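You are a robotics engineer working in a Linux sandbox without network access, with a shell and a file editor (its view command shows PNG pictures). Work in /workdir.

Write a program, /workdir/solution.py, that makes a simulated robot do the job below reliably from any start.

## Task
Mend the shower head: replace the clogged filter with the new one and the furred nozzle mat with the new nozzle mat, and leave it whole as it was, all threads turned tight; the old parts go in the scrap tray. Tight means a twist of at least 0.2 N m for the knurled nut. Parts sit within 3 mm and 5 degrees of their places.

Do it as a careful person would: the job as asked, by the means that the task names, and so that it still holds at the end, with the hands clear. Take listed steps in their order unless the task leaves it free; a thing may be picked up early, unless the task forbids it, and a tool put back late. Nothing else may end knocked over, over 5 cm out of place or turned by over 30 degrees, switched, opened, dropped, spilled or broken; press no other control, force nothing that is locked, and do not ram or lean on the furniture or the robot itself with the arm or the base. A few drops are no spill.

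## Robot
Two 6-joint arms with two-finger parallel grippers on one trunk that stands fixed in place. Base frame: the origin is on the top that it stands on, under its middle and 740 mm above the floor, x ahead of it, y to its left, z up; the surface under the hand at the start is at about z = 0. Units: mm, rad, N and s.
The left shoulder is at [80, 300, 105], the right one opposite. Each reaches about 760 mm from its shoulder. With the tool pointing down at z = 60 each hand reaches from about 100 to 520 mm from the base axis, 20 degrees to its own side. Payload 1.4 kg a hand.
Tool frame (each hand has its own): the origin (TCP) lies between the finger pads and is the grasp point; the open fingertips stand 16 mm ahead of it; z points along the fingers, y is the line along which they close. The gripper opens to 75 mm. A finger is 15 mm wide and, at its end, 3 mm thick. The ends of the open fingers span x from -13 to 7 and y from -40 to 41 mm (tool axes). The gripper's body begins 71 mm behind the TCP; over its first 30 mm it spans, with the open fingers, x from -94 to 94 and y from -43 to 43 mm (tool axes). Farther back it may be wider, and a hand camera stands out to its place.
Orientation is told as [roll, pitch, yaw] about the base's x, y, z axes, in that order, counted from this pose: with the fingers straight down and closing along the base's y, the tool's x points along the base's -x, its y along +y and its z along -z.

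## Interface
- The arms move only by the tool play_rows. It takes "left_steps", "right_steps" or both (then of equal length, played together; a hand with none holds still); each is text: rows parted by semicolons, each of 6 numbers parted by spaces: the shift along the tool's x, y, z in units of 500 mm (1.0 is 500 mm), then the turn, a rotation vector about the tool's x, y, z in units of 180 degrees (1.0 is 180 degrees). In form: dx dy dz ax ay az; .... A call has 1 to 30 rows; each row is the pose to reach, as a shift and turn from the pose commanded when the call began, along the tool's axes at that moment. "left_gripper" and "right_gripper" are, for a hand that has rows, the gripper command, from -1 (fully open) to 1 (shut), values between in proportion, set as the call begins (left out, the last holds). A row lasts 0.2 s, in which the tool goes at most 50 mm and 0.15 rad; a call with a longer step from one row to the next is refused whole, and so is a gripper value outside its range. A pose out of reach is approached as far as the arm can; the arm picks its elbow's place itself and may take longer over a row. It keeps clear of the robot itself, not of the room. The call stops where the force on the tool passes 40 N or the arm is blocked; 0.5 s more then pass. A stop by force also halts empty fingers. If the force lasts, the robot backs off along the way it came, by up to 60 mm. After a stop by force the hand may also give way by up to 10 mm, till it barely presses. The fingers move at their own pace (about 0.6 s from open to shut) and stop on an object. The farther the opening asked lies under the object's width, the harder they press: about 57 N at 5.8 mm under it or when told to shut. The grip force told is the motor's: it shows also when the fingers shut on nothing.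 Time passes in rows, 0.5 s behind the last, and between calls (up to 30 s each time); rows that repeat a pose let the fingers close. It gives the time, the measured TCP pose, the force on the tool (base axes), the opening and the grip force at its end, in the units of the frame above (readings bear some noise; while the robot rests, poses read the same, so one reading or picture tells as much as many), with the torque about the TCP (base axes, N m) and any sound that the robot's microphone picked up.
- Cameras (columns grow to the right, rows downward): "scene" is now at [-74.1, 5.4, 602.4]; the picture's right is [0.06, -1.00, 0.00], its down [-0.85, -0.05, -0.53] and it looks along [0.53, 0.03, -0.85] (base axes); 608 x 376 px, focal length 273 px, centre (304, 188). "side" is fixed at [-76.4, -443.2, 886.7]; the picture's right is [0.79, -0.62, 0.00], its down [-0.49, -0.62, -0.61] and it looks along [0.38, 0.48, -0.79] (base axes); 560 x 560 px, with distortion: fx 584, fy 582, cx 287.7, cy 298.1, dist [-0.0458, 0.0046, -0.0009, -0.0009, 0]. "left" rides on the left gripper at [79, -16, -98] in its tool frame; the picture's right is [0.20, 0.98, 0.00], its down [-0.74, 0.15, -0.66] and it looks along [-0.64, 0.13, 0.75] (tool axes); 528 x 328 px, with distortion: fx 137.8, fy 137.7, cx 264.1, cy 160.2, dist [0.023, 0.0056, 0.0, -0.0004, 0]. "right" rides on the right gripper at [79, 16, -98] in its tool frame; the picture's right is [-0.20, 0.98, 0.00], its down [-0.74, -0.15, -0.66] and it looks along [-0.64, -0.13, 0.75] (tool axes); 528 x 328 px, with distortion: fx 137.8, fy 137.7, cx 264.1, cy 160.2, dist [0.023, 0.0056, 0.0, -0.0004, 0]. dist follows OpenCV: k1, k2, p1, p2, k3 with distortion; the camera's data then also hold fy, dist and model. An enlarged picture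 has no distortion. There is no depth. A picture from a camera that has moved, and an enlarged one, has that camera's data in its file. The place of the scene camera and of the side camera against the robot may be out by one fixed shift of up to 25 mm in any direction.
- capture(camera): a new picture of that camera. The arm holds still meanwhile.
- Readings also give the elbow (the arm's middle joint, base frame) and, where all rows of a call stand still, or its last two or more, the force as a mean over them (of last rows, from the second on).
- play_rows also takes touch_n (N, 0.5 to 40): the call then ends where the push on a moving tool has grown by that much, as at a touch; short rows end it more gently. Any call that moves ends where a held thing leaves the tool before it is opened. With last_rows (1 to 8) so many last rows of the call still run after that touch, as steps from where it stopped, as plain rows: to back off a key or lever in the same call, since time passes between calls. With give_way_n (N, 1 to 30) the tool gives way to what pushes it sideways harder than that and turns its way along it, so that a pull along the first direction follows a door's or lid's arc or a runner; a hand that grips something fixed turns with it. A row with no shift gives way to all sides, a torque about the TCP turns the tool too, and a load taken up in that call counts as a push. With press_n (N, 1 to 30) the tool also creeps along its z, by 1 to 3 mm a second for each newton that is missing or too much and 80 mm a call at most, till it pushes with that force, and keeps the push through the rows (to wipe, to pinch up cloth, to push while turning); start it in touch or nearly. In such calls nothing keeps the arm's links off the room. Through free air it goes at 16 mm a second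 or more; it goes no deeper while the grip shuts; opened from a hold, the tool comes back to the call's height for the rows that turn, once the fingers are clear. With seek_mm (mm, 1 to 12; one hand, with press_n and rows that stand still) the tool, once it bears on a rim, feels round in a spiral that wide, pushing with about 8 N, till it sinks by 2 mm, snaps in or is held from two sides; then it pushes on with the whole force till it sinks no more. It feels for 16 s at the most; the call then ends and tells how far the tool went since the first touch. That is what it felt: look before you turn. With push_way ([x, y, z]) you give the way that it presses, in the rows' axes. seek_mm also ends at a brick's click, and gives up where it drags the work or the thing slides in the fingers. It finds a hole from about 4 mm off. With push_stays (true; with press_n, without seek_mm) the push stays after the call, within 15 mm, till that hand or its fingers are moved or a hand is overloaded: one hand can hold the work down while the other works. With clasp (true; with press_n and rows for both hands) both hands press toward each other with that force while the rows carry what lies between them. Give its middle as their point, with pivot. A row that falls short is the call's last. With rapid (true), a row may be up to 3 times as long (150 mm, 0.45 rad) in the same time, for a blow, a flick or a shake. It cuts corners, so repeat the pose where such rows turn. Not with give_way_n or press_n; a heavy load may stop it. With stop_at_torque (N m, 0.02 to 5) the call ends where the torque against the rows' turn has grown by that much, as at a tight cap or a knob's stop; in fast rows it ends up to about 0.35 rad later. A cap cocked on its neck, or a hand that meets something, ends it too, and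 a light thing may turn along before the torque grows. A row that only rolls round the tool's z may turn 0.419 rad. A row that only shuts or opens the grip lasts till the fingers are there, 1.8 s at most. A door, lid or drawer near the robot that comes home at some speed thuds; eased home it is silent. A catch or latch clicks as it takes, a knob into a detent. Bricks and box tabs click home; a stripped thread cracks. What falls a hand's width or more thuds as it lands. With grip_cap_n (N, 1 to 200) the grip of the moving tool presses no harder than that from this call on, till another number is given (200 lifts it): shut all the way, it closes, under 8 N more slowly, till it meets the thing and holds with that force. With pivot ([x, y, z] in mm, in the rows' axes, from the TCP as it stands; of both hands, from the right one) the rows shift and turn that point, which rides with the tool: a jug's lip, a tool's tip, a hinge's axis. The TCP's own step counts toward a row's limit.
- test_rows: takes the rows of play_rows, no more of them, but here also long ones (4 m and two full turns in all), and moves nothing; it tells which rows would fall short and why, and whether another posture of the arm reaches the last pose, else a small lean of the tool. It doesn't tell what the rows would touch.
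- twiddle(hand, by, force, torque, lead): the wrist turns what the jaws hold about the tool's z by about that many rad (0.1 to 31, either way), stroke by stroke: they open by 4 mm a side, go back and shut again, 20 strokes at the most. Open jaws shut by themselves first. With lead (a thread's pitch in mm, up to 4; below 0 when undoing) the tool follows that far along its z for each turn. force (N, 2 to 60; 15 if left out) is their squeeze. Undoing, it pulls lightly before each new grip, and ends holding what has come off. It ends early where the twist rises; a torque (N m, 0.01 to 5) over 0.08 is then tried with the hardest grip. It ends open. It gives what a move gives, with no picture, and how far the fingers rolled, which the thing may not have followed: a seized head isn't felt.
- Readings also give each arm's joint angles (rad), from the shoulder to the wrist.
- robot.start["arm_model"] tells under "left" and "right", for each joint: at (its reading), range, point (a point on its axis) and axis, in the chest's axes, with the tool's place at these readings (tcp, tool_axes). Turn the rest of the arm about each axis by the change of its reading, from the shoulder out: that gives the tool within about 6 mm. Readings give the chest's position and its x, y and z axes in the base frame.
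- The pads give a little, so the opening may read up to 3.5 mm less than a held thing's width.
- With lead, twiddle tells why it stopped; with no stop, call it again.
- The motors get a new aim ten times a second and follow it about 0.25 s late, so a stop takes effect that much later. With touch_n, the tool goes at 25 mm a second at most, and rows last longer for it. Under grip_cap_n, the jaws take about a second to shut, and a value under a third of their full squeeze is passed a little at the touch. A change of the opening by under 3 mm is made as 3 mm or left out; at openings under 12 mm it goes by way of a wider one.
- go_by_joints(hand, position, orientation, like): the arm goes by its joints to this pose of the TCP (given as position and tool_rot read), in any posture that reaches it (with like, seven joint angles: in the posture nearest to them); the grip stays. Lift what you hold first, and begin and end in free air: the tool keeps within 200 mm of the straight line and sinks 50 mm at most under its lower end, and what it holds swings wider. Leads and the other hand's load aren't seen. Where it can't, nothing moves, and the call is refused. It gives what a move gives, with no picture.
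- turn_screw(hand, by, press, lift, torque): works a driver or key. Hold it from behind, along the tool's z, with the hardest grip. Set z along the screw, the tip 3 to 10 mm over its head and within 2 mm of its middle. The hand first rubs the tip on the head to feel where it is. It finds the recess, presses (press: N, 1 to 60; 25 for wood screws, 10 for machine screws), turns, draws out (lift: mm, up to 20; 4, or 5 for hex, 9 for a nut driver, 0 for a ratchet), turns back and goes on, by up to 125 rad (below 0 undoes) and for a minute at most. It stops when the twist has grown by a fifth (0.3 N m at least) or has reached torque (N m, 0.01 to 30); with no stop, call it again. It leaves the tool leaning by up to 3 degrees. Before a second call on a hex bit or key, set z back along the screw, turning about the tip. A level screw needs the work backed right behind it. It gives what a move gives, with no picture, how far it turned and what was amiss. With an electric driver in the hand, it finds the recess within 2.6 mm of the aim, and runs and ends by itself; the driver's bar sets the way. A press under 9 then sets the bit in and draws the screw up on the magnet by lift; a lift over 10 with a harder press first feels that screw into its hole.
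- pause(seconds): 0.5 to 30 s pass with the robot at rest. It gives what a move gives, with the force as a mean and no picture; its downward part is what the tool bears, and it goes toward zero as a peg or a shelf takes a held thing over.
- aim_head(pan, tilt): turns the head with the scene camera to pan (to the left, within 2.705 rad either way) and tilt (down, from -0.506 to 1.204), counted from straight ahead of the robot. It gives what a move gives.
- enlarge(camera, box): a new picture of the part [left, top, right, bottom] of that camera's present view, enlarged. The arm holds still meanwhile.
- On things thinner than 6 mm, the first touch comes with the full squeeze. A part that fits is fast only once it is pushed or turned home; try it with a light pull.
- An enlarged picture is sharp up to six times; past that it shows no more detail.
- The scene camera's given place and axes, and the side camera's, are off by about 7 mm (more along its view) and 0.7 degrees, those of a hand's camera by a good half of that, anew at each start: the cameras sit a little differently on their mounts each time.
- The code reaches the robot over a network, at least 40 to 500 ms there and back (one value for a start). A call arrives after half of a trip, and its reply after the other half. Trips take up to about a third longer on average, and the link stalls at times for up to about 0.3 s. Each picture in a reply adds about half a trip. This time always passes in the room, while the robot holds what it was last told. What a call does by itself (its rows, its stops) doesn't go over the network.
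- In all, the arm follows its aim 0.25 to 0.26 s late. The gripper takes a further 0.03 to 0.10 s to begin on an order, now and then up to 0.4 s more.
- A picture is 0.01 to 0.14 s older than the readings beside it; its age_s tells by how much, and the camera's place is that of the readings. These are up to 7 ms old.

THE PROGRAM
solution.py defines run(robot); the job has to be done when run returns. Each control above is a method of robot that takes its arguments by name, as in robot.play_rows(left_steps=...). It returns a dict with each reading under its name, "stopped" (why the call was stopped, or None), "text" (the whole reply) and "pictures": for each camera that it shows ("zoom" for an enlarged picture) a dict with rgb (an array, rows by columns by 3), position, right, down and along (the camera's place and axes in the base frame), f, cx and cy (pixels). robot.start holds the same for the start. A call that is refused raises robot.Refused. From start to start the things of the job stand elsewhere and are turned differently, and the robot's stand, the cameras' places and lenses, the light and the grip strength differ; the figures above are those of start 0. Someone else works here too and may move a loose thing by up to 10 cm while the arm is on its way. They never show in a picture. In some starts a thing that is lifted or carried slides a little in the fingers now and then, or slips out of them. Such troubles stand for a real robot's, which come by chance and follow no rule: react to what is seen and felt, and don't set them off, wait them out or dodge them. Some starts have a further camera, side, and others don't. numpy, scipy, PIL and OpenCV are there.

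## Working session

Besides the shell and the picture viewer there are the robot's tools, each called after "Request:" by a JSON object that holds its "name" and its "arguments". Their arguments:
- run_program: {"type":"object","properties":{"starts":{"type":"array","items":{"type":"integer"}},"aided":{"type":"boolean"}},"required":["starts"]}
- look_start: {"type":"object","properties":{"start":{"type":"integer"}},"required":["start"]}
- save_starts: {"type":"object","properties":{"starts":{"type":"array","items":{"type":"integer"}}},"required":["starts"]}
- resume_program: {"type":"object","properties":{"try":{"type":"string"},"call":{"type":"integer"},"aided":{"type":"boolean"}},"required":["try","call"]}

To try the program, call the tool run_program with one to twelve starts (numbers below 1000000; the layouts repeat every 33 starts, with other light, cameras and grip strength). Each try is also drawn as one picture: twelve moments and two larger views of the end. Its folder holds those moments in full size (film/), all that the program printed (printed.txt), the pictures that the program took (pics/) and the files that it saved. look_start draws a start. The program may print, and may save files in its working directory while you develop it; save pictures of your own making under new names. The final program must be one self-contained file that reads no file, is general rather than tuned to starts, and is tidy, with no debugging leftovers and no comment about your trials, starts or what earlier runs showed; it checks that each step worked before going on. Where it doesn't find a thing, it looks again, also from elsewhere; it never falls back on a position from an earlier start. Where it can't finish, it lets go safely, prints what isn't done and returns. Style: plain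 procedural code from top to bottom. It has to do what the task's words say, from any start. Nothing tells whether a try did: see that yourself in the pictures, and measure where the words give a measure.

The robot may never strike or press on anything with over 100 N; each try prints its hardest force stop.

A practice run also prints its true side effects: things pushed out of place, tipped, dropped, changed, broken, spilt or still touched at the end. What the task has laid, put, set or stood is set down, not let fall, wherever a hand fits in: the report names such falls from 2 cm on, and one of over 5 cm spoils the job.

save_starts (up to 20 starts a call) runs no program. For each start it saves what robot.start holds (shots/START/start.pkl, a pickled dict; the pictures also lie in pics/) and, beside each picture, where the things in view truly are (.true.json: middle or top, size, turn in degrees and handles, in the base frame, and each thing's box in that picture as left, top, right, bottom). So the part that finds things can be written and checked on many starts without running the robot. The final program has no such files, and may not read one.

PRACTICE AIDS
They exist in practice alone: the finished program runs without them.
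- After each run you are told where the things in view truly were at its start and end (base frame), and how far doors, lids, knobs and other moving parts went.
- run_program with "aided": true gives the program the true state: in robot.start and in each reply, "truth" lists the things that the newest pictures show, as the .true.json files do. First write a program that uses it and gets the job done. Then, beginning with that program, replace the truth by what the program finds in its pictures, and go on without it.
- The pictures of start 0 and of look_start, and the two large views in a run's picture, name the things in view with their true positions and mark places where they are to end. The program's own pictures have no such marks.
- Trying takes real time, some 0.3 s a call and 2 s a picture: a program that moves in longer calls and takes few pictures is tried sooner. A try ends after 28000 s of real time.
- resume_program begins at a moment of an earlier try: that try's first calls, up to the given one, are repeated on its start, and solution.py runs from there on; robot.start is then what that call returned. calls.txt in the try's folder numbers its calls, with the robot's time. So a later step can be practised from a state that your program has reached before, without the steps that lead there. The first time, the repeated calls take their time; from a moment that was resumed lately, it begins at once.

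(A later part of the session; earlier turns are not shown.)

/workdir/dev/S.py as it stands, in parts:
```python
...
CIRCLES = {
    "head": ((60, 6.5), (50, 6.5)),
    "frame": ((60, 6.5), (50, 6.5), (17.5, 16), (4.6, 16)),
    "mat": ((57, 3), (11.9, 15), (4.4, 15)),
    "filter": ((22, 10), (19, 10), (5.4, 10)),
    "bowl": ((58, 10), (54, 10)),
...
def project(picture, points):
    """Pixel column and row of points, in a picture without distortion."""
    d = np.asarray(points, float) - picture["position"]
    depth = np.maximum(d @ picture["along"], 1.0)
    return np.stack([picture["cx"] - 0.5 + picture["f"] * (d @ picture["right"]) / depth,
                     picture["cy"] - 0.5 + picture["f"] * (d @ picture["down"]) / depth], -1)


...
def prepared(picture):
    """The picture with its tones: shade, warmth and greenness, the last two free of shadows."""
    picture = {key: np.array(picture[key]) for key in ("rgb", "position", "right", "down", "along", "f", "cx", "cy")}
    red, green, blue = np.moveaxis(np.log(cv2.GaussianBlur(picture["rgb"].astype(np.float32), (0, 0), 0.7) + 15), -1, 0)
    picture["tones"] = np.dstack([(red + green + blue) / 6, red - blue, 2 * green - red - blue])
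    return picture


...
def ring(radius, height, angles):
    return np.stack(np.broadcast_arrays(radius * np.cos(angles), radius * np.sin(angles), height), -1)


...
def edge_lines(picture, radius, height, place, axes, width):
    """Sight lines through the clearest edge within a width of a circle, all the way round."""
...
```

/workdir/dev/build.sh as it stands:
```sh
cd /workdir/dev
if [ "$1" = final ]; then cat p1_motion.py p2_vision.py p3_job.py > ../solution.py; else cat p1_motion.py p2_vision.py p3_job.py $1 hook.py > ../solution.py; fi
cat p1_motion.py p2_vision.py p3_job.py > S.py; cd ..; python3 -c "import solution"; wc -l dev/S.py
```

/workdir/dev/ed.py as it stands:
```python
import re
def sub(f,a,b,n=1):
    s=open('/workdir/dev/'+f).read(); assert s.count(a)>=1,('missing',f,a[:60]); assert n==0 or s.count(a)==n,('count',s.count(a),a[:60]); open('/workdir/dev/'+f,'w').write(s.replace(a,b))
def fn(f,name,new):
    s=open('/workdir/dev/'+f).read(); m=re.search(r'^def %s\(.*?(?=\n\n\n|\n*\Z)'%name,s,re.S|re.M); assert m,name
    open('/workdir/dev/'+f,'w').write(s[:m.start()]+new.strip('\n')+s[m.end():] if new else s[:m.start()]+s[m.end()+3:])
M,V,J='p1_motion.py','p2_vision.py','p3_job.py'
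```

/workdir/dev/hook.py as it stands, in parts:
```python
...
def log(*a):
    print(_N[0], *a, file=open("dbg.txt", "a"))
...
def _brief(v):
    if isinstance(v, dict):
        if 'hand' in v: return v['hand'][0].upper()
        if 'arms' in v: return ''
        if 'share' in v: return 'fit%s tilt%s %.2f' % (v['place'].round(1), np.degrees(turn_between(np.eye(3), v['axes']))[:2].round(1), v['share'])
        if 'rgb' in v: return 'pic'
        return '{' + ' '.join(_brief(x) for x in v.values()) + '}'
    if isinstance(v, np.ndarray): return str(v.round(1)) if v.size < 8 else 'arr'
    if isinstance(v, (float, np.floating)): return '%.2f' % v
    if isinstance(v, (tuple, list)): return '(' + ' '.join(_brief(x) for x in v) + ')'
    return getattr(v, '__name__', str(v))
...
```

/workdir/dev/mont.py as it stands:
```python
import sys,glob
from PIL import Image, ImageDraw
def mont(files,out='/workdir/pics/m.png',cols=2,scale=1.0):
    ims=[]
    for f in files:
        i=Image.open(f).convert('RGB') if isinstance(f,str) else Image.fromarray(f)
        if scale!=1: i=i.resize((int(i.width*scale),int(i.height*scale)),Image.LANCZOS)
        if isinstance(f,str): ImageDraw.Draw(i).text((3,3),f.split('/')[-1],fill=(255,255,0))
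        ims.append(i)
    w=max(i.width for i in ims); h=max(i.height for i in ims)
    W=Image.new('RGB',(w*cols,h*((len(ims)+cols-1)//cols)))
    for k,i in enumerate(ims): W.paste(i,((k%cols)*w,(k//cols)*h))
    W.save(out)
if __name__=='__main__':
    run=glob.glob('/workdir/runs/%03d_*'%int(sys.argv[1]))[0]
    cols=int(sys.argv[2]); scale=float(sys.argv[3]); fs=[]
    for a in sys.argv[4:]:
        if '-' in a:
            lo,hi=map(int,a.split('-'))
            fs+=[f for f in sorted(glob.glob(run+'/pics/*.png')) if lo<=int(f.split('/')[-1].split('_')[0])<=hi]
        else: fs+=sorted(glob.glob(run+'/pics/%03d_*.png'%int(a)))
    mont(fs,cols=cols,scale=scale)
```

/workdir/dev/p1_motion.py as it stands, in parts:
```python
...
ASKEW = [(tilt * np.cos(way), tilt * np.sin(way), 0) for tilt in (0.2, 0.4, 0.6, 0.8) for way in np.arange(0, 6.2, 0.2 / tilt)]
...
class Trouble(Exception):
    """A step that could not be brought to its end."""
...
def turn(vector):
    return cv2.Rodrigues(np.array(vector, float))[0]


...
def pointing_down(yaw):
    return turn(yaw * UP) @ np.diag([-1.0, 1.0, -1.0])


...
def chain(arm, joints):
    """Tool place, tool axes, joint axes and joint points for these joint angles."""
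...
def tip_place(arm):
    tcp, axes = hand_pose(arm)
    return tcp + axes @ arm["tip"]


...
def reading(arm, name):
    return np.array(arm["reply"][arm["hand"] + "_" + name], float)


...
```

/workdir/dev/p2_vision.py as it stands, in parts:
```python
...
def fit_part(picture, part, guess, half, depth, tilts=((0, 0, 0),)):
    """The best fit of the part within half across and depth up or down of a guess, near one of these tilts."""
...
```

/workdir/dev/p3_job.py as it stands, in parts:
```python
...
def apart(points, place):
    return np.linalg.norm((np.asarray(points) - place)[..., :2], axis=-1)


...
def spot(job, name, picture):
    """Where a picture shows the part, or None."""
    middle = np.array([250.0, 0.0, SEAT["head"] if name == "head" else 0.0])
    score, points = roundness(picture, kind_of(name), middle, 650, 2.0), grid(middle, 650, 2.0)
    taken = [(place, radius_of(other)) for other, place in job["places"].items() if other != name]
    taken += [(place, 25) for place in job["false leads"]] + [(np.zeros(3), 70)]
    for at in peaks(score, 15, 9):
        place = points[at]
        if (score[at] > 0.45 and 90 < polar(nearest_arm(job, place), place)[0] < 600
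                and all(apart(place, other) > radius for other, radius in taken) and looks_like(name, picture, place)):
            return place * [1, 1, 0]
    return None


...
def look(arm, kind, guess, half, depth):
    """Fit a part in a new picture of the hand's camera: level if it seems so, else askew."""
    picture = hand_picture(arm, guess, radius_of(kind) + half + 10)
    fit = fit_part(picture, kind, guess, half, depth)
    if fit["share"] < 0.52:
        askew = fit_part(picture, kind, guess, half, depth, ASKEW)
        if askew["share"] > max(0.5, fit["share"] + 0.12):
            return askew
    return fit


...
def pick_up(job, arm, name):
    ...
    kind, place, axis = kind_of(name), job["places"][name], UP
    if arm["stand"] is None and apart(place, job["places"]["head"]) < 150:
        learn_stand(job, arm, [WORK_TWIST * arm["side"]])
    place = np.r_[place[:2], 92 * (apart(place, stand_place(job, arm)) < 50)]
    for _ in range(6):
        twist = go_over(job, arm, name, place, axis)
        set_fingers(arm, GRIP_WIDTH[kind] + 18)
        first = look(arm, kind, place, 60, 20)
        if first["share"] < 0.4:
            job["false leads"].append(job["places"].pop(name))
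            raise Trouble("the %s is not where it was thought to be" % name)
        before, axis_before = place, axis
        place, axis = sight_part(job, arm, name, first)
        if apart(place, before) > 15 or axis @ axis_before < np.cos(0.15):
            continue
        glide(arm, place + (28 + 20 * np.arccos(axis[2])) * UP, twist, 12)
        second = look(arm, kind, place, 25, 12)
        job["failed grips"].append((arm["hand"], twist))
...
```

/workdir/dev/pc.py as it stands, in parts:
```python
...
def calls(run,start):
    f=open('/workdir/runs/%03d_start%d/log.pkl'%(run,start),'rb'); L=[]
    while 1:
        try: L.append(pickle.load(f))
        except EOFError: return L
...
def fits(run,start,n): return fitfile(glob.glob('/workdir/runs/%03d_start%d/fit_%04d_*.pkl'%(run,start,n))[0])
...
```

View /workdir/pics/m.png

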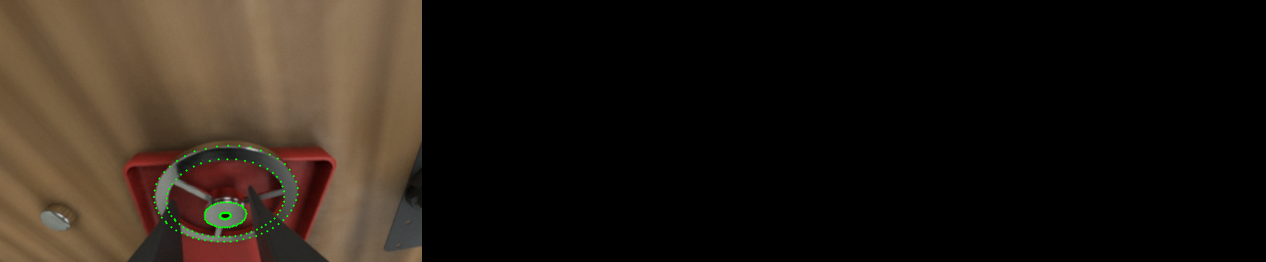

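```bash
cd /workdir/dev && cat > t30.py <<'E'
import sys,glob,numpy as np,S
from pc import calls
np.set_printoptions(precision=1,suppress=True,linewidth=200)
for d in sorted(sum([glob.glob('/workdir/runs/%03d_start*'%int(r)) for r in sys.argv[1:]],[])):
    run,start=int(d.split('/')[-1][:3]),int(d.split('start')[-1]); L=calls(run,start); prev={}; out=[]
    for n,name,k,r in L:
        if 'truth' not in r or 'left_position' not in r: continue
        for h in ('left','right'):
            if r[h+'_grip_force']>30 and r[h+'_opening']>15:
                ro,pi,ya=r[h+'_tool_rot']; ax=S.turn([0,0,ya])@S.turn([0,pi,0])@S.turn([ro,0,0])@S.pointing_down(0); p=np.array(r[h+'_position'])
                want={23:'mat',26:'nut',33:'frame',41:'filter'}; w=want[min(want,key=lambda x:abs(x-r[h+'_opening']))]
                T=[t for t in r['truth'] if 'centre' in t and w in t['name'] and np.linalg.norm(np.array(t['centre'])-p)<50]
                if T:
                    rel=(np.array(T[0]['centre'])-p)@ax
                    if h in prev and prev[h][0]==w and np.linalg.norm(rel-prev[h][1])>1.8: out.append('%d %s %s tilt%d'%(n,w,rel-prev[h][1],T[0]['tilt']))
                    prev[h]=(w,rel)
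            else: prev.pop(h,None)
        if 'left the tool' in str(r.get('stopped')): out.append('%d LEFT o%.1f/%.1f g%.0f/%.0f'%(n,r['left_opening'],r['right_opening'],r['left_grip_force'],r['right_grip_force']))
    print(start,'; '.join(out))
E
python3 t30.py 23 20 | cut -c1-600; ls ../runs/023_start10/pics | wc -l;  ls ../runs/023_start10/pics | tail -3
```

```text
33 40 nut [10.1 10.6  3.9] tilt0; 47 nut [ 8.6 10.3  4.8] tilt0; 57 nut [10.5 10.6  3.9] tilt0; 64 nut [ 9.1 11.   4.3] tilt0; 71 nut [ 8.8 10.6  3.8] tilt0; 73 nut [ 0.7  1.7 -0.5] tilt0; 78 nut [ 9.4 10.4  4.5] tilt0; 85 nut [ 9.6 10.6  3.4] tilt0; 92 nut [ 9.2 10.8  3.5] tilt0; 101 nut [ 9.6 11.1  5. ] tilt0; 111 nut [ 9.2 11.3  3.5] tilt0; 119 nut [ 8.5 10.7  4.9] tilt0; 126 nut [10.1 10.7  3.8] tilt0; 133 nut [ 9.3 11.3  3.7] tilt1; 138 nut [-1.2 -4.7 -2.6] tilt0; 140 nut [ 2.1 -0.5  0.2] tilt1; 187 mat [1.7 1.4 0.5] tilt0; 189 mat [ 4.9  7.7 -3.7] tilt1; 217 filter [0.5 1.8 0. ] tilt1; 2
35 40 nut [25.1 19.4 -0.2] tilt0; 47 nut [25.7 19.8  1.1] tilt0; 48 nut [-1.1 -1.4  0.3] tilt0; 49 nut [ 1.3  1.3 -0.4] tilt0; 55 nut [24.9 19.5 -0.2] tilt0; 62 nut [25.4 19.7  0.8] tilt0; 69 nut [25.1 19.1 -0. ] tilt0; 76 nut [25.3 19.2  0.9] tilt0; 83 nut [25.5 19.2 -0.2] tilt0; 90 nut [25.4 19.2 -0.2] tilt0; 98 nut [25.1 19.5  0.6] tilt0; 105 nut [25.6 19.8 -0.3] tilt0; 112 nut [25.8 19.7  0.6] tilt0; 120 nut [25.2 19.8 -0.2] tilt0; 127 nut [26.1 19.8 -0.4] tilt1; 132 nut [-17.7  -7.3  -0.3] tilt0; 160 frame [17.3 13.6 -1.1] tilt0; 185 mat [-2.6 -0.5  1.5] tilt0; 193 mat [ 1.7  0.  -1. ] ti
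37 40 nut [15.6 -8.1  0.2] tilt0; 50 nut [15.6 -7.7  1.3] tilt0; 57 nut [15.8 -8.3  0.4] tilt0; 64 nut [15.6 -8.1  1.4] tilt0; 71 nut [16.1 -8.2  0.3] tilt0; 78 nut [15.4 -8.   1.6] tilt0; 85 nut [15.6 -8.   0.3] tilt0; 93 nut [15.8 -7.7  0.6] tilt0; 101 nut [15.  -8.3  1.6] tilt0; 108 nut [15.2 -8.4  0.6] tilt0; 115 nut [13.9 -7.6  1.6] tilt0; 122 nut [15.7 -7.8  0.3] tilt0; 129 nut [17.1 -8.1  0.4] tilt1; 134 nut [-4.7  3.7 -1.4] tilt1; 163 frame [-9.4  7.6 -0.1] tilt1; 194 mat [-0.8  1.3 -1.7] tilt0; 225 filter [ 4.2  1.5 -3.9] tilt0; 257 filter [ 2.7 -0.3 -0.5] tilt1; 261 filter [-1.9  0.7
39 55 nut [-2.8 -2.1  3.7] tilt0; 62 nut [-2.2 -2.1  4.5] tilt0; 70 nut [-3.5 -1.7  3.5] tilt0; 79 nut [-4.3 -2.1  4.7] tilt0; 86 nut [-4.1 -2.1  3.8] tilt0; 93 nut [-2.8 -2.2  4.5] tilt0; 100 nut [-3.5 -2.2  3.7] tilt0; 107 nut [-2.6 -2.1  3.6] tilt0; 114 nut [-2.1 -2.3  4.7] tilt0; 121 nut [-3.4 -2.2  3.6] tilt0; 128 nut [-3.1 -2.1  4.7] tilt0; 136 nut [-2.7 -2.   3.4] tilt0; 143 nut [-3.1 -1.9  3.4] tilt1; 178 frame [-1.9  1.5  0.5] tilt18
47 40 nut [-15.1  -3.7   1. ] tilt0; 47 nut [-15.8  -3.7   2.1] tilt0; 54 nut [-15.4  -3.8   1.1] tilt0; 62 nut [-15.1  -3.7   2.3] tilt0; 69 nut [-16.   -3.8   1.3] tilt0; 76 nut [-16.9  -3.5   2. ] tilt0; 83 nut [-16.6  -3.5   1.2] tilt0; 90 nut [-15.5  -4.1   1.2] tilt0; 97 nut [-15.6  -4.    2. ] tilt0; 104 nut [-15.6  -3.6   1. ] tilt0; 111 nut [-15.9  -3.8   1.7] tilt0; 118 nut [-16.8  -3.2   1. ] tilt0; 125 nut [-16.8  -4.9   0.9] tilt0; 130 nut [9.1 5.1 1.5] tilt0; 157 frame [-0.8  6.1  3. ] tilt0; 159 frame [-0.8 -1.4 -0.9] tilt0; 183 mat [-5.5 -5.1 -1.3] tilt0; 212 filter [1.3 1.4 0.
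53 47 nut [-6.2 -0.1  1.3] tilt0; 54 nut [-5.9 -0.2  2. ] tilt0; 61 nut [-6.2 -0.2  1.3] tilt0; 68 nut [-5.5 -0.2  2.2] tilt0; 76 nut [-5.6  0.2  1.2] tilt0; 83 nut [-5.8 -0.2  1.9] tilt0; 90 nut [-5.7  0.2  1. ] tilt0; 97 nut [-5.5 -0.3  1.1] tilt0; 105 nut [-5.8  0.2  2.1] tilt0; 112 nut [-5.6 -0.3  1.2] tilt0; 119 nut [-5.7 -0.3  2. ] tilt0; 126 nut [-6.4 -0.1  1.3] tilt0; 133 nut [-5.8  0.4  1.5] tilt1; 138 nut [ 1.9 -0.2 -1.3] tilt1; 165 frame [-4.2  0.1  0.3] tilt1; 191 mat [-2.6 -0.9 -1.5] tilt1; 222 filter [-0.7 -1.7 -1.9] tilt1; 296 filter [ 2.8 -0.1  1. ] tilt1; 353 mat [31.  -8.5  0
62 47 nut [ 9.5 -6.2 -0.1] tilt0; 55 nut [10.5 -5.3  0.9] tilt0; 62 nut [ 9.7 -6.4 -0.3] tilt0; 69 nut [10.1 -6.1  1.1] tilt0; 76 nut [11.  -5.5 -0.5] tilt0; 83 nut [ 9.7 -6.5  0.9] tilt0; 85 nut [ 1.2  1.4 -0.8] tilt0; 90 nut [10.5 -5.9 -0. ] tilt0; 97 nut [ 9.8 -6.1  0.3] tilt0; 104 nut [10.3 -6.2  0.8] tilt0; 111 nut [10.3 -5.8 -0. ] tilt0; 118 nut [ 9.7 -6.   1. ] tilt0; 125 nut [10.3 -4.7  0.3] tilt0; 132 nut [10.5 -6.3  0.2] tilt1; 137 nut [-1.7  3.7 -2.8] tilt2; 164 frame [-4.7  4.8 -3. ] tilt1; 194 mat [ 2.4  2.9 -3.5] tilt1; 226 filter [ 0.8  2.1 -1.1] tilt0; 262 filter [ 3.2 -1.3  1.
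64 41 nut [-7.7  0.8  2.2] tilt0; 49 nut [-7.2  0.6  3.1] tilt0; 57 nut [-8.1  0.5  2.1] tilt0; 64 nut [-7.7  0.8  3.5] tilt0; 71 nut [-7.3  0.5  2.1] tilt0; 78 nut [-7.5 -0.4  3.1] tilt0; 86 nut [-7.4  0.2  2.3] tilt0; 93 nut [-7.7  0.1  2. ] tilt0; 100 nut [-7.6  0.3  3.1] tilt0; 107 nut [-7.7 -0.1  2.4] tilt0; 114 nut [-7.9  0.2  3.3] tilt0; 122 nut [-8.1  0.4  2.2] tilt0; 129 nut [-8.2  0.2  2.7] tilt0; 134 nut [ 3.2 -0.4 -1.4] tilt1; 140 nut [-1.7 -1.2 -0.3] tilt1; 161 frame [ 6.5 -1.3 -1. ] tilt1; 194 mat [-0.8 -3.1 -2.5] tilt1; 224 filter [ 0.5 -1.2 -1.9] tilt0; 873 filter [-12.7  -5.2 
10 41 nut [15.4 11.4  4. ] tilt0; 48 nut [14.9 11.1  5.4] tilt0; 55 nut [14.1 11.3  3.8] tilt0; 63 nut [14.5 10.8  4.7] tilt0; 71 nut [15.1 10.9  3.6] tilt0; 79 nut [15.  11.3  5. ] tilt0; 86 nut [14.7 11.1  3.9] tilt0; 93 nut [14.4 10.7  3.9] tilt0; 100 nut [15.2 11.2  4.7] tilt0; 107 nut [15.1 11.2  3.9] tilt0; 114 nut [15.5 11.   4.5] tilt0; 121 nut [15.4 11.2  4.2] tilt0; 128 nut [14.1 11.3  4.3] tilt2; 133 nut [-14.1  -1.8  -4.4] tilt1; 166 frame [ 1.1  1.7 -0.2] tilt0; 169 LEFT o74.9/0.0 g0/44
12 54 nut [-19.5  -1.5   1.6] tilt0; 61 nut [-19.2  -2.2   2.1] tilt0; 68 nut [-19.1  -1.4   1.3] tilt0; 75 nut [-18.1  -1.3   2.5] tilt0; 82 nut [-18.4  -1.6   1.2] tilt0; 89 nut [-18.9  -1.9   2.5] tilt0; 98 nut [-18.2  -1.9   1.6] tilt0; 105 nut [-19.   -1.4   1.3] tilt0; 112 nut [-18.1  -1.6   2.6] tilt0; 119 nut [-18.1  -2.    1.5] tilt0; 126 nut [-19.1  -1.5   2. ] tilt0; 127 nut [-0.3 -1.7  0.7] tilt0; 128 nut [ 1.4  1.5 -0.4] tilt0; 133 nut [-18.4  -1.9   1.9] tilt0; 140 nut [-18.5  -1.1   2.6] tilt0; 145 nut [ 7.4 -1.7 -1.1] tilt0; 147 nut [ 2.   0.1 -0.3] tilt1; 179 frame [ 1.7  0.1 
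13 47 nut [ 9.2  4.7 -0. ] tilt0; 55 nut [9.7 4.2 0.8] tilt0; 62 nut [10.1  4.9 -0.2] tilt0; 70 nut [9.6 4.3 0.6] tilt0; 77 nut [ 8.6  4.5 -0.7] tilt0; 84 nut [8.9 4.4 0.4] tilt0; 91 nut [ 9.   4.7 -0.3] tilt0; 98 nut [ 9.   5.  -0.6] tilt0; 107 nut [9.5 4.6 0.6] tilt0; 114 nut [ 9.8  5.  -0.5] tilt0; 121 nut [9.6 4.3 0.3] tilt0; 128 nut [ 9.2  4.5 -0.5] tilt0; 135 nut [ 9.6  4.9 -0.4] tilt1; 140 nut [ 9.3 -3.6  0.2] tilt1; 174 frame [0.3 1.8 1. ] tilt1; 177 frame [ -8.6 -19.    3.5] tilt1; 203 mat [13.4  2.5  0.2] tilt1; 207 mat [-0.6 -3.4 -0. ] tilt2; 211 mat [-2.5  0.4 -0.3] tilt2; 234 filt
16 40 nut [ 5.2  2.3 -0.5] tilt0; 48 nut [4.8 2.1 0.6] tilt0; 55 nut [ 5.   2.4 -0.6] tilt0; 62 nut [4.3 2.4 0.4] tilt0; 69 nut [ 4.5  2.3 -0.9] tilt0; 76 nut [3.9 2.4 0.4] tilt0; 83 nut [ 4.5  1.7 -1.1] tilt0; 90 nut [ 4.5  2.3 -0.7] tilt0; 97 nut [4.  2.4 0.4] tilt0; 104 nut [ 4.3  2.4 -0.5] tilt0; 111 nut [4.4 2.5 0.7] tilt0; 118 nut [ 5.3  2.4 -0.7] tilt0; 125 nut [4.7 2.8 0.4] tilt0; 132 nut [ 2.2 -0.  -0.4] tilt1; 166 frame [-2.  -2.2  1.2] tilt0; 192 mat [ 3.6  1.6 -1.3] tilt1; 219 filter [-0.   2.3 -1.1] tilt1; 272 filter [-1.6  1.  -1.3] tilt0; 321 mat [-10.2  13.5   3.4] tilt1; 323 m
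17 54 nut [5.5 5.8 0.6] tilt0; 61 nut [6.3 5.9 1.4] tilt0; 68 nut [6.5 6.  0.5] tilt0; 75 nut [6.3 5.9 1.6] tilt0; 83 nut [5.9 5.8 0.5] tilt0; 90 nut [6.3 5.5 1.7] tilt0; 97 nut [6.2 5.7 0.5] tilt0; 104 nut [5.9 5.9 0.2] tilt0; 111 nut [5.7 5.7 1.6] tilt0; 118 nut [5.6 5.6 0.4] tilt0; 126 nut [5.9 5.8 1.4] tilt0; 133 nut [5.3 6.  0.7] tilt0; 140 nut [5.7 6.5 1.3] tilt0; 145 nut [-2.3 -3.5 -2.3] tilt0; 180 frame [ 7.3  4.2 -0. ] tilt0; 203 mat [0.3 1.8 0.9] tilt0; 205 mat [ 2.7  4.4 -1.9] tilt1; 235 filter [ 2.5  3.  -2.5] tilt1; 279 filter [-8.9  0.6 -1.4] tilt1; 324 mat [ 0.3  6.1 -4.3] tilt0
18 40 nut [-4.8  4.2  0. ] tilt0; 47 nut [-4.8  4.6  0.9] tilt0; 54 nut [-4.6  4.8  0.3] tilt0; 61 nut [-4.   4.7  1. ] tilt0; 68 nut [-4.5  4.3 -0.2] tilt0; 75 nut [-4.   4.5  1.1] tilt0; 82 nut [-4.5  4.6  0.2] tilt0; 89 nut [-4.6  4.8 -0. ] tilt0; 96 nut [-4.2  4.3  0.8] tilt0; 103 nut [-3.9  4.8  0.1] tilt0; 111 nut [-4.4  4.5  1.1] tilt0; 118 nut [-4.5  5.1 -0.1] tilt0; 125 nut [-3.3  3.6 -0. ] tilt2; 130 nut [ 2.6 -2.7 -0.3] tilt2; 161 frame [ 1.7 -1.5  0.7] tilt0; 162 frame [-1.4  1.5 -0.7] tilt0; 167 frame [ 0.9 -1.8 -0.4] tilt1; 197 mat [ 1.1  0.5 -1.4] tilt0; 200 mat [-1.7 -0.5 -0.7]
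19 54 nut [19.6 13.8  1.7] tilt0; 56 nut [ 1.5  1.  -0.3] tilt0; 64 nut [20.8 14.3  2.7] tilt0; 71 nut [20.9 13.6  1.6] tilt0; 73 nut [ 1.   1.5 -0.5] tilt0; 78 nut [20.1 13.8  3.3] tilt0; 85 nut [20.  13.9  2.1] tilt0; 92 nut [20.7 14.3  2.6] tilt0; 99 nut [20.3 13.6  1.8] tilt0; 106 nut [19.7 13.9  1.9] tilt0; 107 nut [-1.7 -1.2 -0.2] tilt0; 113 nut [20.1 14.   3.3] tilt0; 120 nut [20.5 14.1  2. ] tilt0; 121 nut [-1.9 -1.3  0.1] tilt0; 122 nut [ 1.7  1.2 -0.3] tilt0; 128 nut [19.7 14.   2.9] tilt0; 135 nut [19.5 14.1  1.5] tilt0; 142 nut [19.7 14.   2.2] tilt0; 147 nut [-7.5 -2.2  0. ] tilt1
21 40 nut [-10.2  -2.8   1. ] tilt0; 47 nut [-9.5 -2.7  1.7] tilt0; 55 nut [-9.8 -2.7  1. ] tilt0; 62 nut [-9.9 -2.7  1.9] tilt0; 69 nut [-10.7  -2.9   0.8] tilt0; 76 nut [-10.   -2.6   1.6] tilt0; 83 nut [-9.8 -2.8  0.5] tilt0; 90 nut [-9.8 -2.5  0.6] tilt0; 97 nut [-10.3  -3.    1.7] tilt0; 104 nut [-10.1  -3.    0.8] tilt0; 111 nut [-9.8 -2.7  1.9] tilt0; 118 nut [-10.1  -3.3   0.7] tilt0; 125 nut [-10.3  -2.5   0.9] tilt2; 130 LEFT o75.0/0.0 g0/44; 187 frame [-2.4 -2.4 -1.1] tilt1; 212 mat [-4.8 -3.  -1.9] tilt1; 241 filter [-3.5 -3.2 -3.1] tilt1; 278 filter [ 0.8 -1.8 -6. ] tilt1; 307 fil
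23 41 nut [-10.6   3.4   1.2] tilt0; 42 nut [-1.6 -0.9  0.3] tilt0; 43 nut [ 1.5  1.3 -0.4] tilt0; 48 nut [-10.5   4.    2.2] tilt0; 49 nut [-2.1 -0.9  0.2] tilt0; 50 nut [ 1.8  0.8 -0.3] tilt0; 55 nut [-10.7   3.8   1.2] tilt0; 62 nut [-10.8   2.6   1.9] tilt0; 63 nut [-1.8 -0.   0.4] tilt0; 64 nut [ 2.2  0.6 -0.2] tilt0; 69 nut [-10.    3.9   1.3] tilt0; 70 nut [-1.3 -1.4  0.4] tilt0; 76 nut [-10.3   4.1   2.3] tilt0; 77 nut [-2.  -1.   0.1] tilt0; 78 nut [ 1.7  0.7 -0.2] tilt0; 84 nut [-10.1   4.    0.9] tilt0; 85 nut [-1.4 -1.1  0.7] tilt0; 91 nut [-10.7   3.8   1.2] tilt0; 98 nut [-10.9  
24 40 nut [-4.5 -1.7  1.5] tilt0; 47 nut [-5.6 -2.3  0.2] tilt0; 54 nut [-5.2 -1.5  0.2] tilt0; 55 nut [-0.1 -1.7  0.6] tilt0; 61 nut [-4.9 -1.6  1.4] tilt0; 68 nut [-5.7 -2.4  0.2] tilt0; 70 nut [ 0.9  1.6 -0.3] tilt0; 75 nut [-5.1 -1.6  1.4] tilt0; 77 nut [ 1.1  1.4 -0.5] tilt0; 82 nut [-5.5 -1.3  0.7] tilt0; 89 nut [-5.4 -1.5  0.5] tilt0; 91 nut [ 1.   1.8 -0.6] tilt0; 96 nut [-5.6 -1.2  1.3] tilt0; 98 nut [ 1.9  1.2 -0.6] tilt0; 103 nut [-5.7 -1.8  0.4] tilt0; 110 nut [-5.2 -1.9  1.6] tilt0; 117 nut [-5.4 -1.6  0.6] tilt0; 124 nut [-5.2 -1.8  0.4] tilt1; 129 nut [ 1.9 -1.1  1.4] tilt1; 161
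39 55 nut [-2.8 -2.5  3.7] tilt0; 62 nut [-2.  -1.9  4.4] tilt0; 70 nut [-3.2 -2.   3.3] tilt0; 77 nut [-3.1 -1.9  4.6] tilt0; 84 nut [-3.1 -2.3  3.5] tilt0; 93 nut [-3.1 -2.3  4.4] tilt0; 101 nut [-3.4 -2.1  3.6] tilt0; 109 nut [-2.3 -2.1  3.8] tilt0; 117 nut [-1.9 -2.2  4. ] tilt0; 127 nut [-4.  -2.4  3.2] tilt0; 134 nut [-1.6 -2.1  4.3] tilt0; 136 nut [-1.9  0.6 -0.3] tilt0; 141 nut [-2.8 -2.2  3.6] tilt0; 148 nut [-3.6 -1.7  4.2] tilt0; 153 nut [-1.   1.9 -1.6] tilt0; 187 frame [ 0.3 -1.7  0.9] tilt0; 188 frame [-0.9  1.7 -0.9] tilt0; 192 frame [ 2.4  2.7 -1.4] tilt1; 222 mat [ 5.2  2.5 -3
62 47 nut [10.3 -6.5  0.4] tilt0; 54 nut [10.2 -5.7  1.2] tilt0; 55 nut [-0.6 -1.8  0.2] tilt0; 61 nut [10.6 -5.3  0.1] tilt0; 62 nut [-0.9 -1.6  0.1] tilt0; 68 nut [10.  -5.1  1.2] tilt0; 69 nut [-1.  -1.9  0.4] tilt0; 70 nut [ 0.2  1.8 -0.4] tilt0; 76 nut [10.3 -6.2 -0.1] tilt0; 78 nut [-0.7  2.  -0.3] tilt0; 83 nut [10.9 -5.6  0.9] tilt0; 84 nut [-1.  -1.7  0.1] tilt0; 85 nut [ 1.   1.5 -0.4] tilt0; 90 nut [11.3 -4.9  0.1] tilt0; 91 nut [-0.9 -1.6 -0.1] tilt0; 97 nut [11.1 -5.7  0.1] tilt0; 104 nut [10.8 -5.2  1. ] tilt0; 111 nut [10.3 -5.4 -0.2] tilt0; 113 nut [ 1.   1.9 -0.5] tilt0; 118 n
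478
568_scene.png
571_scene.json
571_scene.png
```

```bash
cd /workdir/dev && cat >> pc.py <<'E'
def inl(p,r,scale=3,pad=15):
    import S
    P=S.prepared(p); u=S.project(p,r['place']+S.ring(S.CIRCLES[r['kind']][0][0]+pad,5,np.arange(0,6.28,.12))@r['axes'].T)
    lo=np.maximum(u.min(0),0).astype(int); hi=np.minimum(u.max(0),p['rgb'].shape[1::-1]).astype(int)
    im=cv2.resize(p['rgb'][lo[1]:hi[1],lo[0]:hi[0]],None,fx=scale,fy=scale,interpolation=cv2.INTER_CUBIC)
    for rad,h in S.CIRCLES[r['kind']]:
        L,n=S.edge_lines(P,rad,h,r['place'],r['axes'],1); eye=(p['position']-r['place'])@r['axes']; l=L@r['axes']; q=eye+l*(h-eye[2])/l[:,2:]
        for pt,m in zip(S.project(p,p['position']+100*L),np.hypot(q[:,0],q[:,1])-rad): cv2.circle(im,((pt-lo+.5)*scale).astype(int).tolist(),0,(0,255,0) if abs(m)<.33 else (0,0,255),2)
    return im
E
cat > t31.py <<'E'
import S,pc,numpy as np,glob
p,a,r=pc.fits(23,10,175)
print(r['share'])
pc.mont([pc.inl(p,r,2.6)]+[glob.glob('/workdir/runs/023_start10/pics/%03d_*.png'%n)[0] for n in range(300,330) if glob.glob('/workdir/runs/023_start10/pics/%03d_*.png'%n)][:1],cols=2,scale=1)
E
python3 t31.py; cat mont.py
```

```text
0.4452380952380952
import sys,glob
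from PIL import Image, ImageDraw
def mont(files,out='/workdir/pics/m.png',cols=2,scale=1.0):
    ims=[]
    for f in files:
        i=Image.open(f).convert('RGB') if isinstance(f,str) else Image.fromarray(f)
        if scale!=1: i=i.resize((int(i.width*scale),int(i.height*scale)),Image.LANCZOS)
        if isinstance(f,str): ImageDraw.Draw(i).text((3,3),f.split('/')[-1],fill=(255,255,0))
        ims.append(i)
    w=max(i.width for i in ims); h=max(i.height for i in ims)
    W=Image.new('RGB',(w*cols,h*((len(ims)+cols-1)//cols)))
    for k,i in enumerate(ims): W.paste(i,((k%cols)*w,(k//cols)*h))
    W.save(out)
if __name__=='__main__':
    run=glob.glob('/workdir/runs/%03d_*'%int(sys.argv[1]))[0]
    cols=int(sys.argv[2]); scale=float(sys.argv[3]); fs=[]
    for a in sys.argv[4:]:
        if '-' in a:
            lo,hi=map(int,a.split('-'))
            fs+=[f for f in sorted(glob.glob(run+'/pics/*.png')) if lo<=int(f.split('/')[-1].split('_')[0])<=hi]
        else: fs+=sorted(glob.glob(run+'/pics/%03d_*.png'%int(a)))
    mont(fs,cols=cols,scale=scale)
```

View /workdir/pics/m.png

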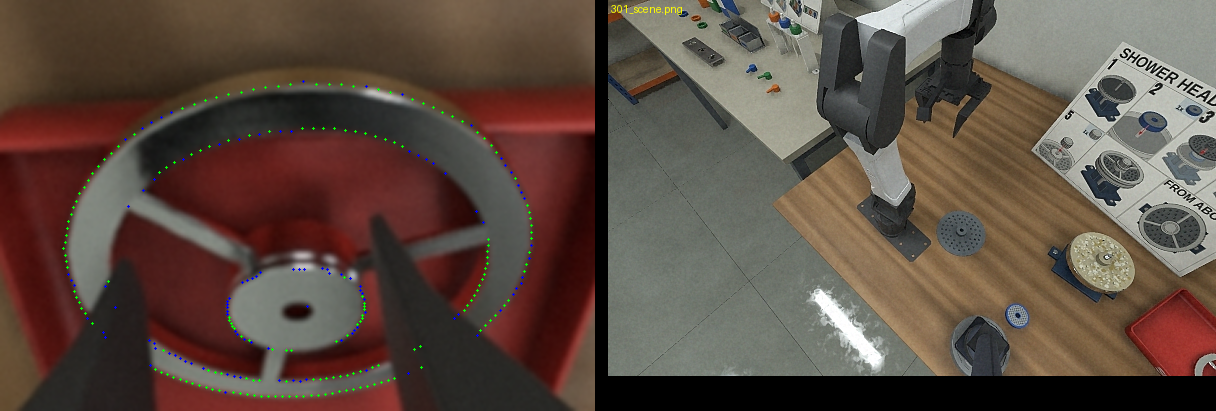

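```bash
cd /workdir/dev && cat > t32.py <<'E'
import sys,glob,re,collections,numpy as np
D=collections.defaultdict(list)
for r in sys.argv[1:]:
  for f in glob.glob('/workdir/runs/%03d_start*/dbg.txt'%int(r)):
    for l in open(f):
        m=re.search(r'fit_part pic (\w+) \[.*?\] (\d+) (\d+) (\(\(.*\)\) )?-> .* ([\d.]+) *$',l)
        if m and m[2]!='4': D[m[1],m[2],bool(m[4])].append(float(m[5]))
for k in sorted(D): v=sorted(D[k]); print(k,len(v),v[:6],'med',np.median(v).round(2))
E
python3 t32.py 20 23
```

```text
('bowl', '60', False) 9 [0.39, 0.39, 0.4, 0.4, 0.4, 0.41] med 0.4
('filter', '12', False) 66 [0.56, 0.57, 0.58, 0.58, 0.58, 0.58] med 0.71
('filter', '25', False) 25 [0.0, 0.7, 0.78, 0.78, 0.79, 0.79] med 0.82
('filter', '25', True) 1 [0.0] med 0.0
('filter', '60', False) 31 [0.1, 0.12, 0.13, 0.85, 0.86, 0.86] med 0.92
('filter', '60', True) 2 [0.2, 0.31] med 0.26
('frame', '12', False) 55 [0.39, 0.56, 0.58, 0.59, 0.6, 0.6] med 0.73
('frame', '25', False) 18 [0.57, 0.61, 0.62, 0.63, 0.67, 0.67] med 0.75
('frame', '60', False) 19 [0.4, 0.6, 0.6, 0.66, 0.67, 0.67] med 0.75
('frame', '60', True) 1 [0.45] med 0.45
('head', '16', False) 60 [0.65, 0.66, 0.72, 0.73, 0.73, 0.73] med 0.84
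('head', '60', False) 20 [0.7, 0.7, 0.73, 0.73, 0.74, 0.74] med 0.8
('mat', '12', False) 82 [0.65, 0.67, 0.68, 0.68, 0.69, 0.69] med 0.76
('mat', '16', False) 7 [0.83, 0.84, 0.86, 0.86, 0.88, 0.88] med 0.86
('mat', '25', False) 24 [0.71, 0.71, 0.74, 0.75, 0.77, 0.77] med 0.8
('mat', '60', False) 35 [0.32, 0.73, 0.76, 0.76, 0.79, 0.79] med 0.85
('nut', '12', False) 66 [0.4, 0.42, 0.44, 0.46, 0.5, 0.78] med 0.88
('nut', '25', False) 20 [0.96, 0.97, 0.97, 0.99, 0.99, 1.0] med 1.0
('nut', '60', False) 21 [0.88, 0.9, 0.93, 0.93, 0.93, 0.94] med 0.96
```

```bash
cd /workdir/dev && cat > e5.py <<'E'
from ed import *
sub(J,'''    if fit["share"] < 0.52:
        askew = fit_part(picture, kind, guess, half, depth, ASKEW)
        if askew["share"] > max(0.5, fit["share"] + 0.12):''','''    if fit["share"] < 0.55:
        askew = fit_part(picture, kind, guess, half, depth, ASKEW)
        if askew["share"] > max(0.38, fit["share"] + 0.03):''')
sub(J,'''        if first["share"] < 0.4:
            job["false leads"].append(job["places"].pop(name))''','''        if first["share"] < 0.35:
            job["failed grips"].append((arm["hand"], twist))
            job["false leads"].append(job["places"].pop(name))''')
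sub(J,'''    taken += [(place, 25) for place in job["false leads"]] + [(np.zeros(3), 70)]
''','''    taken += [(place, 25) for place in job["false leads"] if (apart(job["false leads"], place) < 25).sum() > 1]
    taken += [(np.zeros(3), 70)]
''')
E
python3 e5.py; cat > x3.py <<'E'


# ---- experiment: let parts fall on the way
import random as _rd
_DROP = dict(left=None)
_play, _move = play, move_part
def play(arm, postures, opening=None, **limits):
    if arm['held'] and _DROP['left'] is not None and opening is None and not limits and len(postures) > 3:
        pts = np.array([arm['aim'][0]] + [chain(arm, j)[0] for j in postures])
        d = np.cumsum(np.linalg.norm(np.diff(pts, axis=0), axis=1))
        if np.linalg.norm(pts[-1] - pts[0]) > 12:
            if d[-1] > _DROP['left']:
                k = np.searchsorted(d, _DROP['left']); _DROP['left'] = None
                _play(arm, postures[:k + 1]); log('DROP', arm['held'], tip_place(arm).round())
                _play(arm, [postures[k]] * 2, reading(arm, 'opening') + 10); _play(arm, [postures[k]] * 2, 0)
                raise Trouble("dropped")
            _DROP['left'] -= d[-1]
    _play(arm, postures, opening, **limits)
def move_part(job, name, put):
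    _DROP['left'] = _rd.uniform(15, 330) if _rd.random() < 0.7 else None
    _move(job, name, put)
    _DROP['left'] = None
E
sed -i "s/    if isinstance(v, (tuple, list)): return/    if v is ASKEW: return 'ASKEW'\n    if isinstance(v, (tuple, list)): return/" hook.py; sh build.sh x3.py; cat sm.py
```

```text
1331 dev/S.py
import sys,re,glob
# sm.py RUN : troubles and call counts per step
for d in sorted(glob.glob('/workdir/runs/%03d_start*'%int(sys.argv[1])),key=lambda d:int(d.split('start')[-1])):
    L=[l for l in open(d+'/dbg.txt') if l[0].isdigit()]; s=int(d.split('start')[-1])
    st=[int(l.split()[0]) for l in L if re.match(r'\d+ (move_part| *tighten)',l)]+[int(L[-1].split()[0])]
    print(s,'L%d'%(s%33),[b-a for a,b in zip([0]+st,st)],'rubs',sum(' rub ' in l for l in L))
    T=[l for l in L if 'TROUBLE' in l and not ('roll' in l and 'torque' in l) or 'TEXT' in l]
    for l in T[:int(sys.argv[2]) if len(sys.argv)>2 else 5]:
        w=l.split(); print('    ',w[0],w[1],(l.split('TROUBLE')[-1] if 'TROUBLE' in l else l.split('TEXT')[-1]).strip().replace('arm came to a halt: stopped in','').replace('; the commanded pose is now the measured one','')[:120])
```

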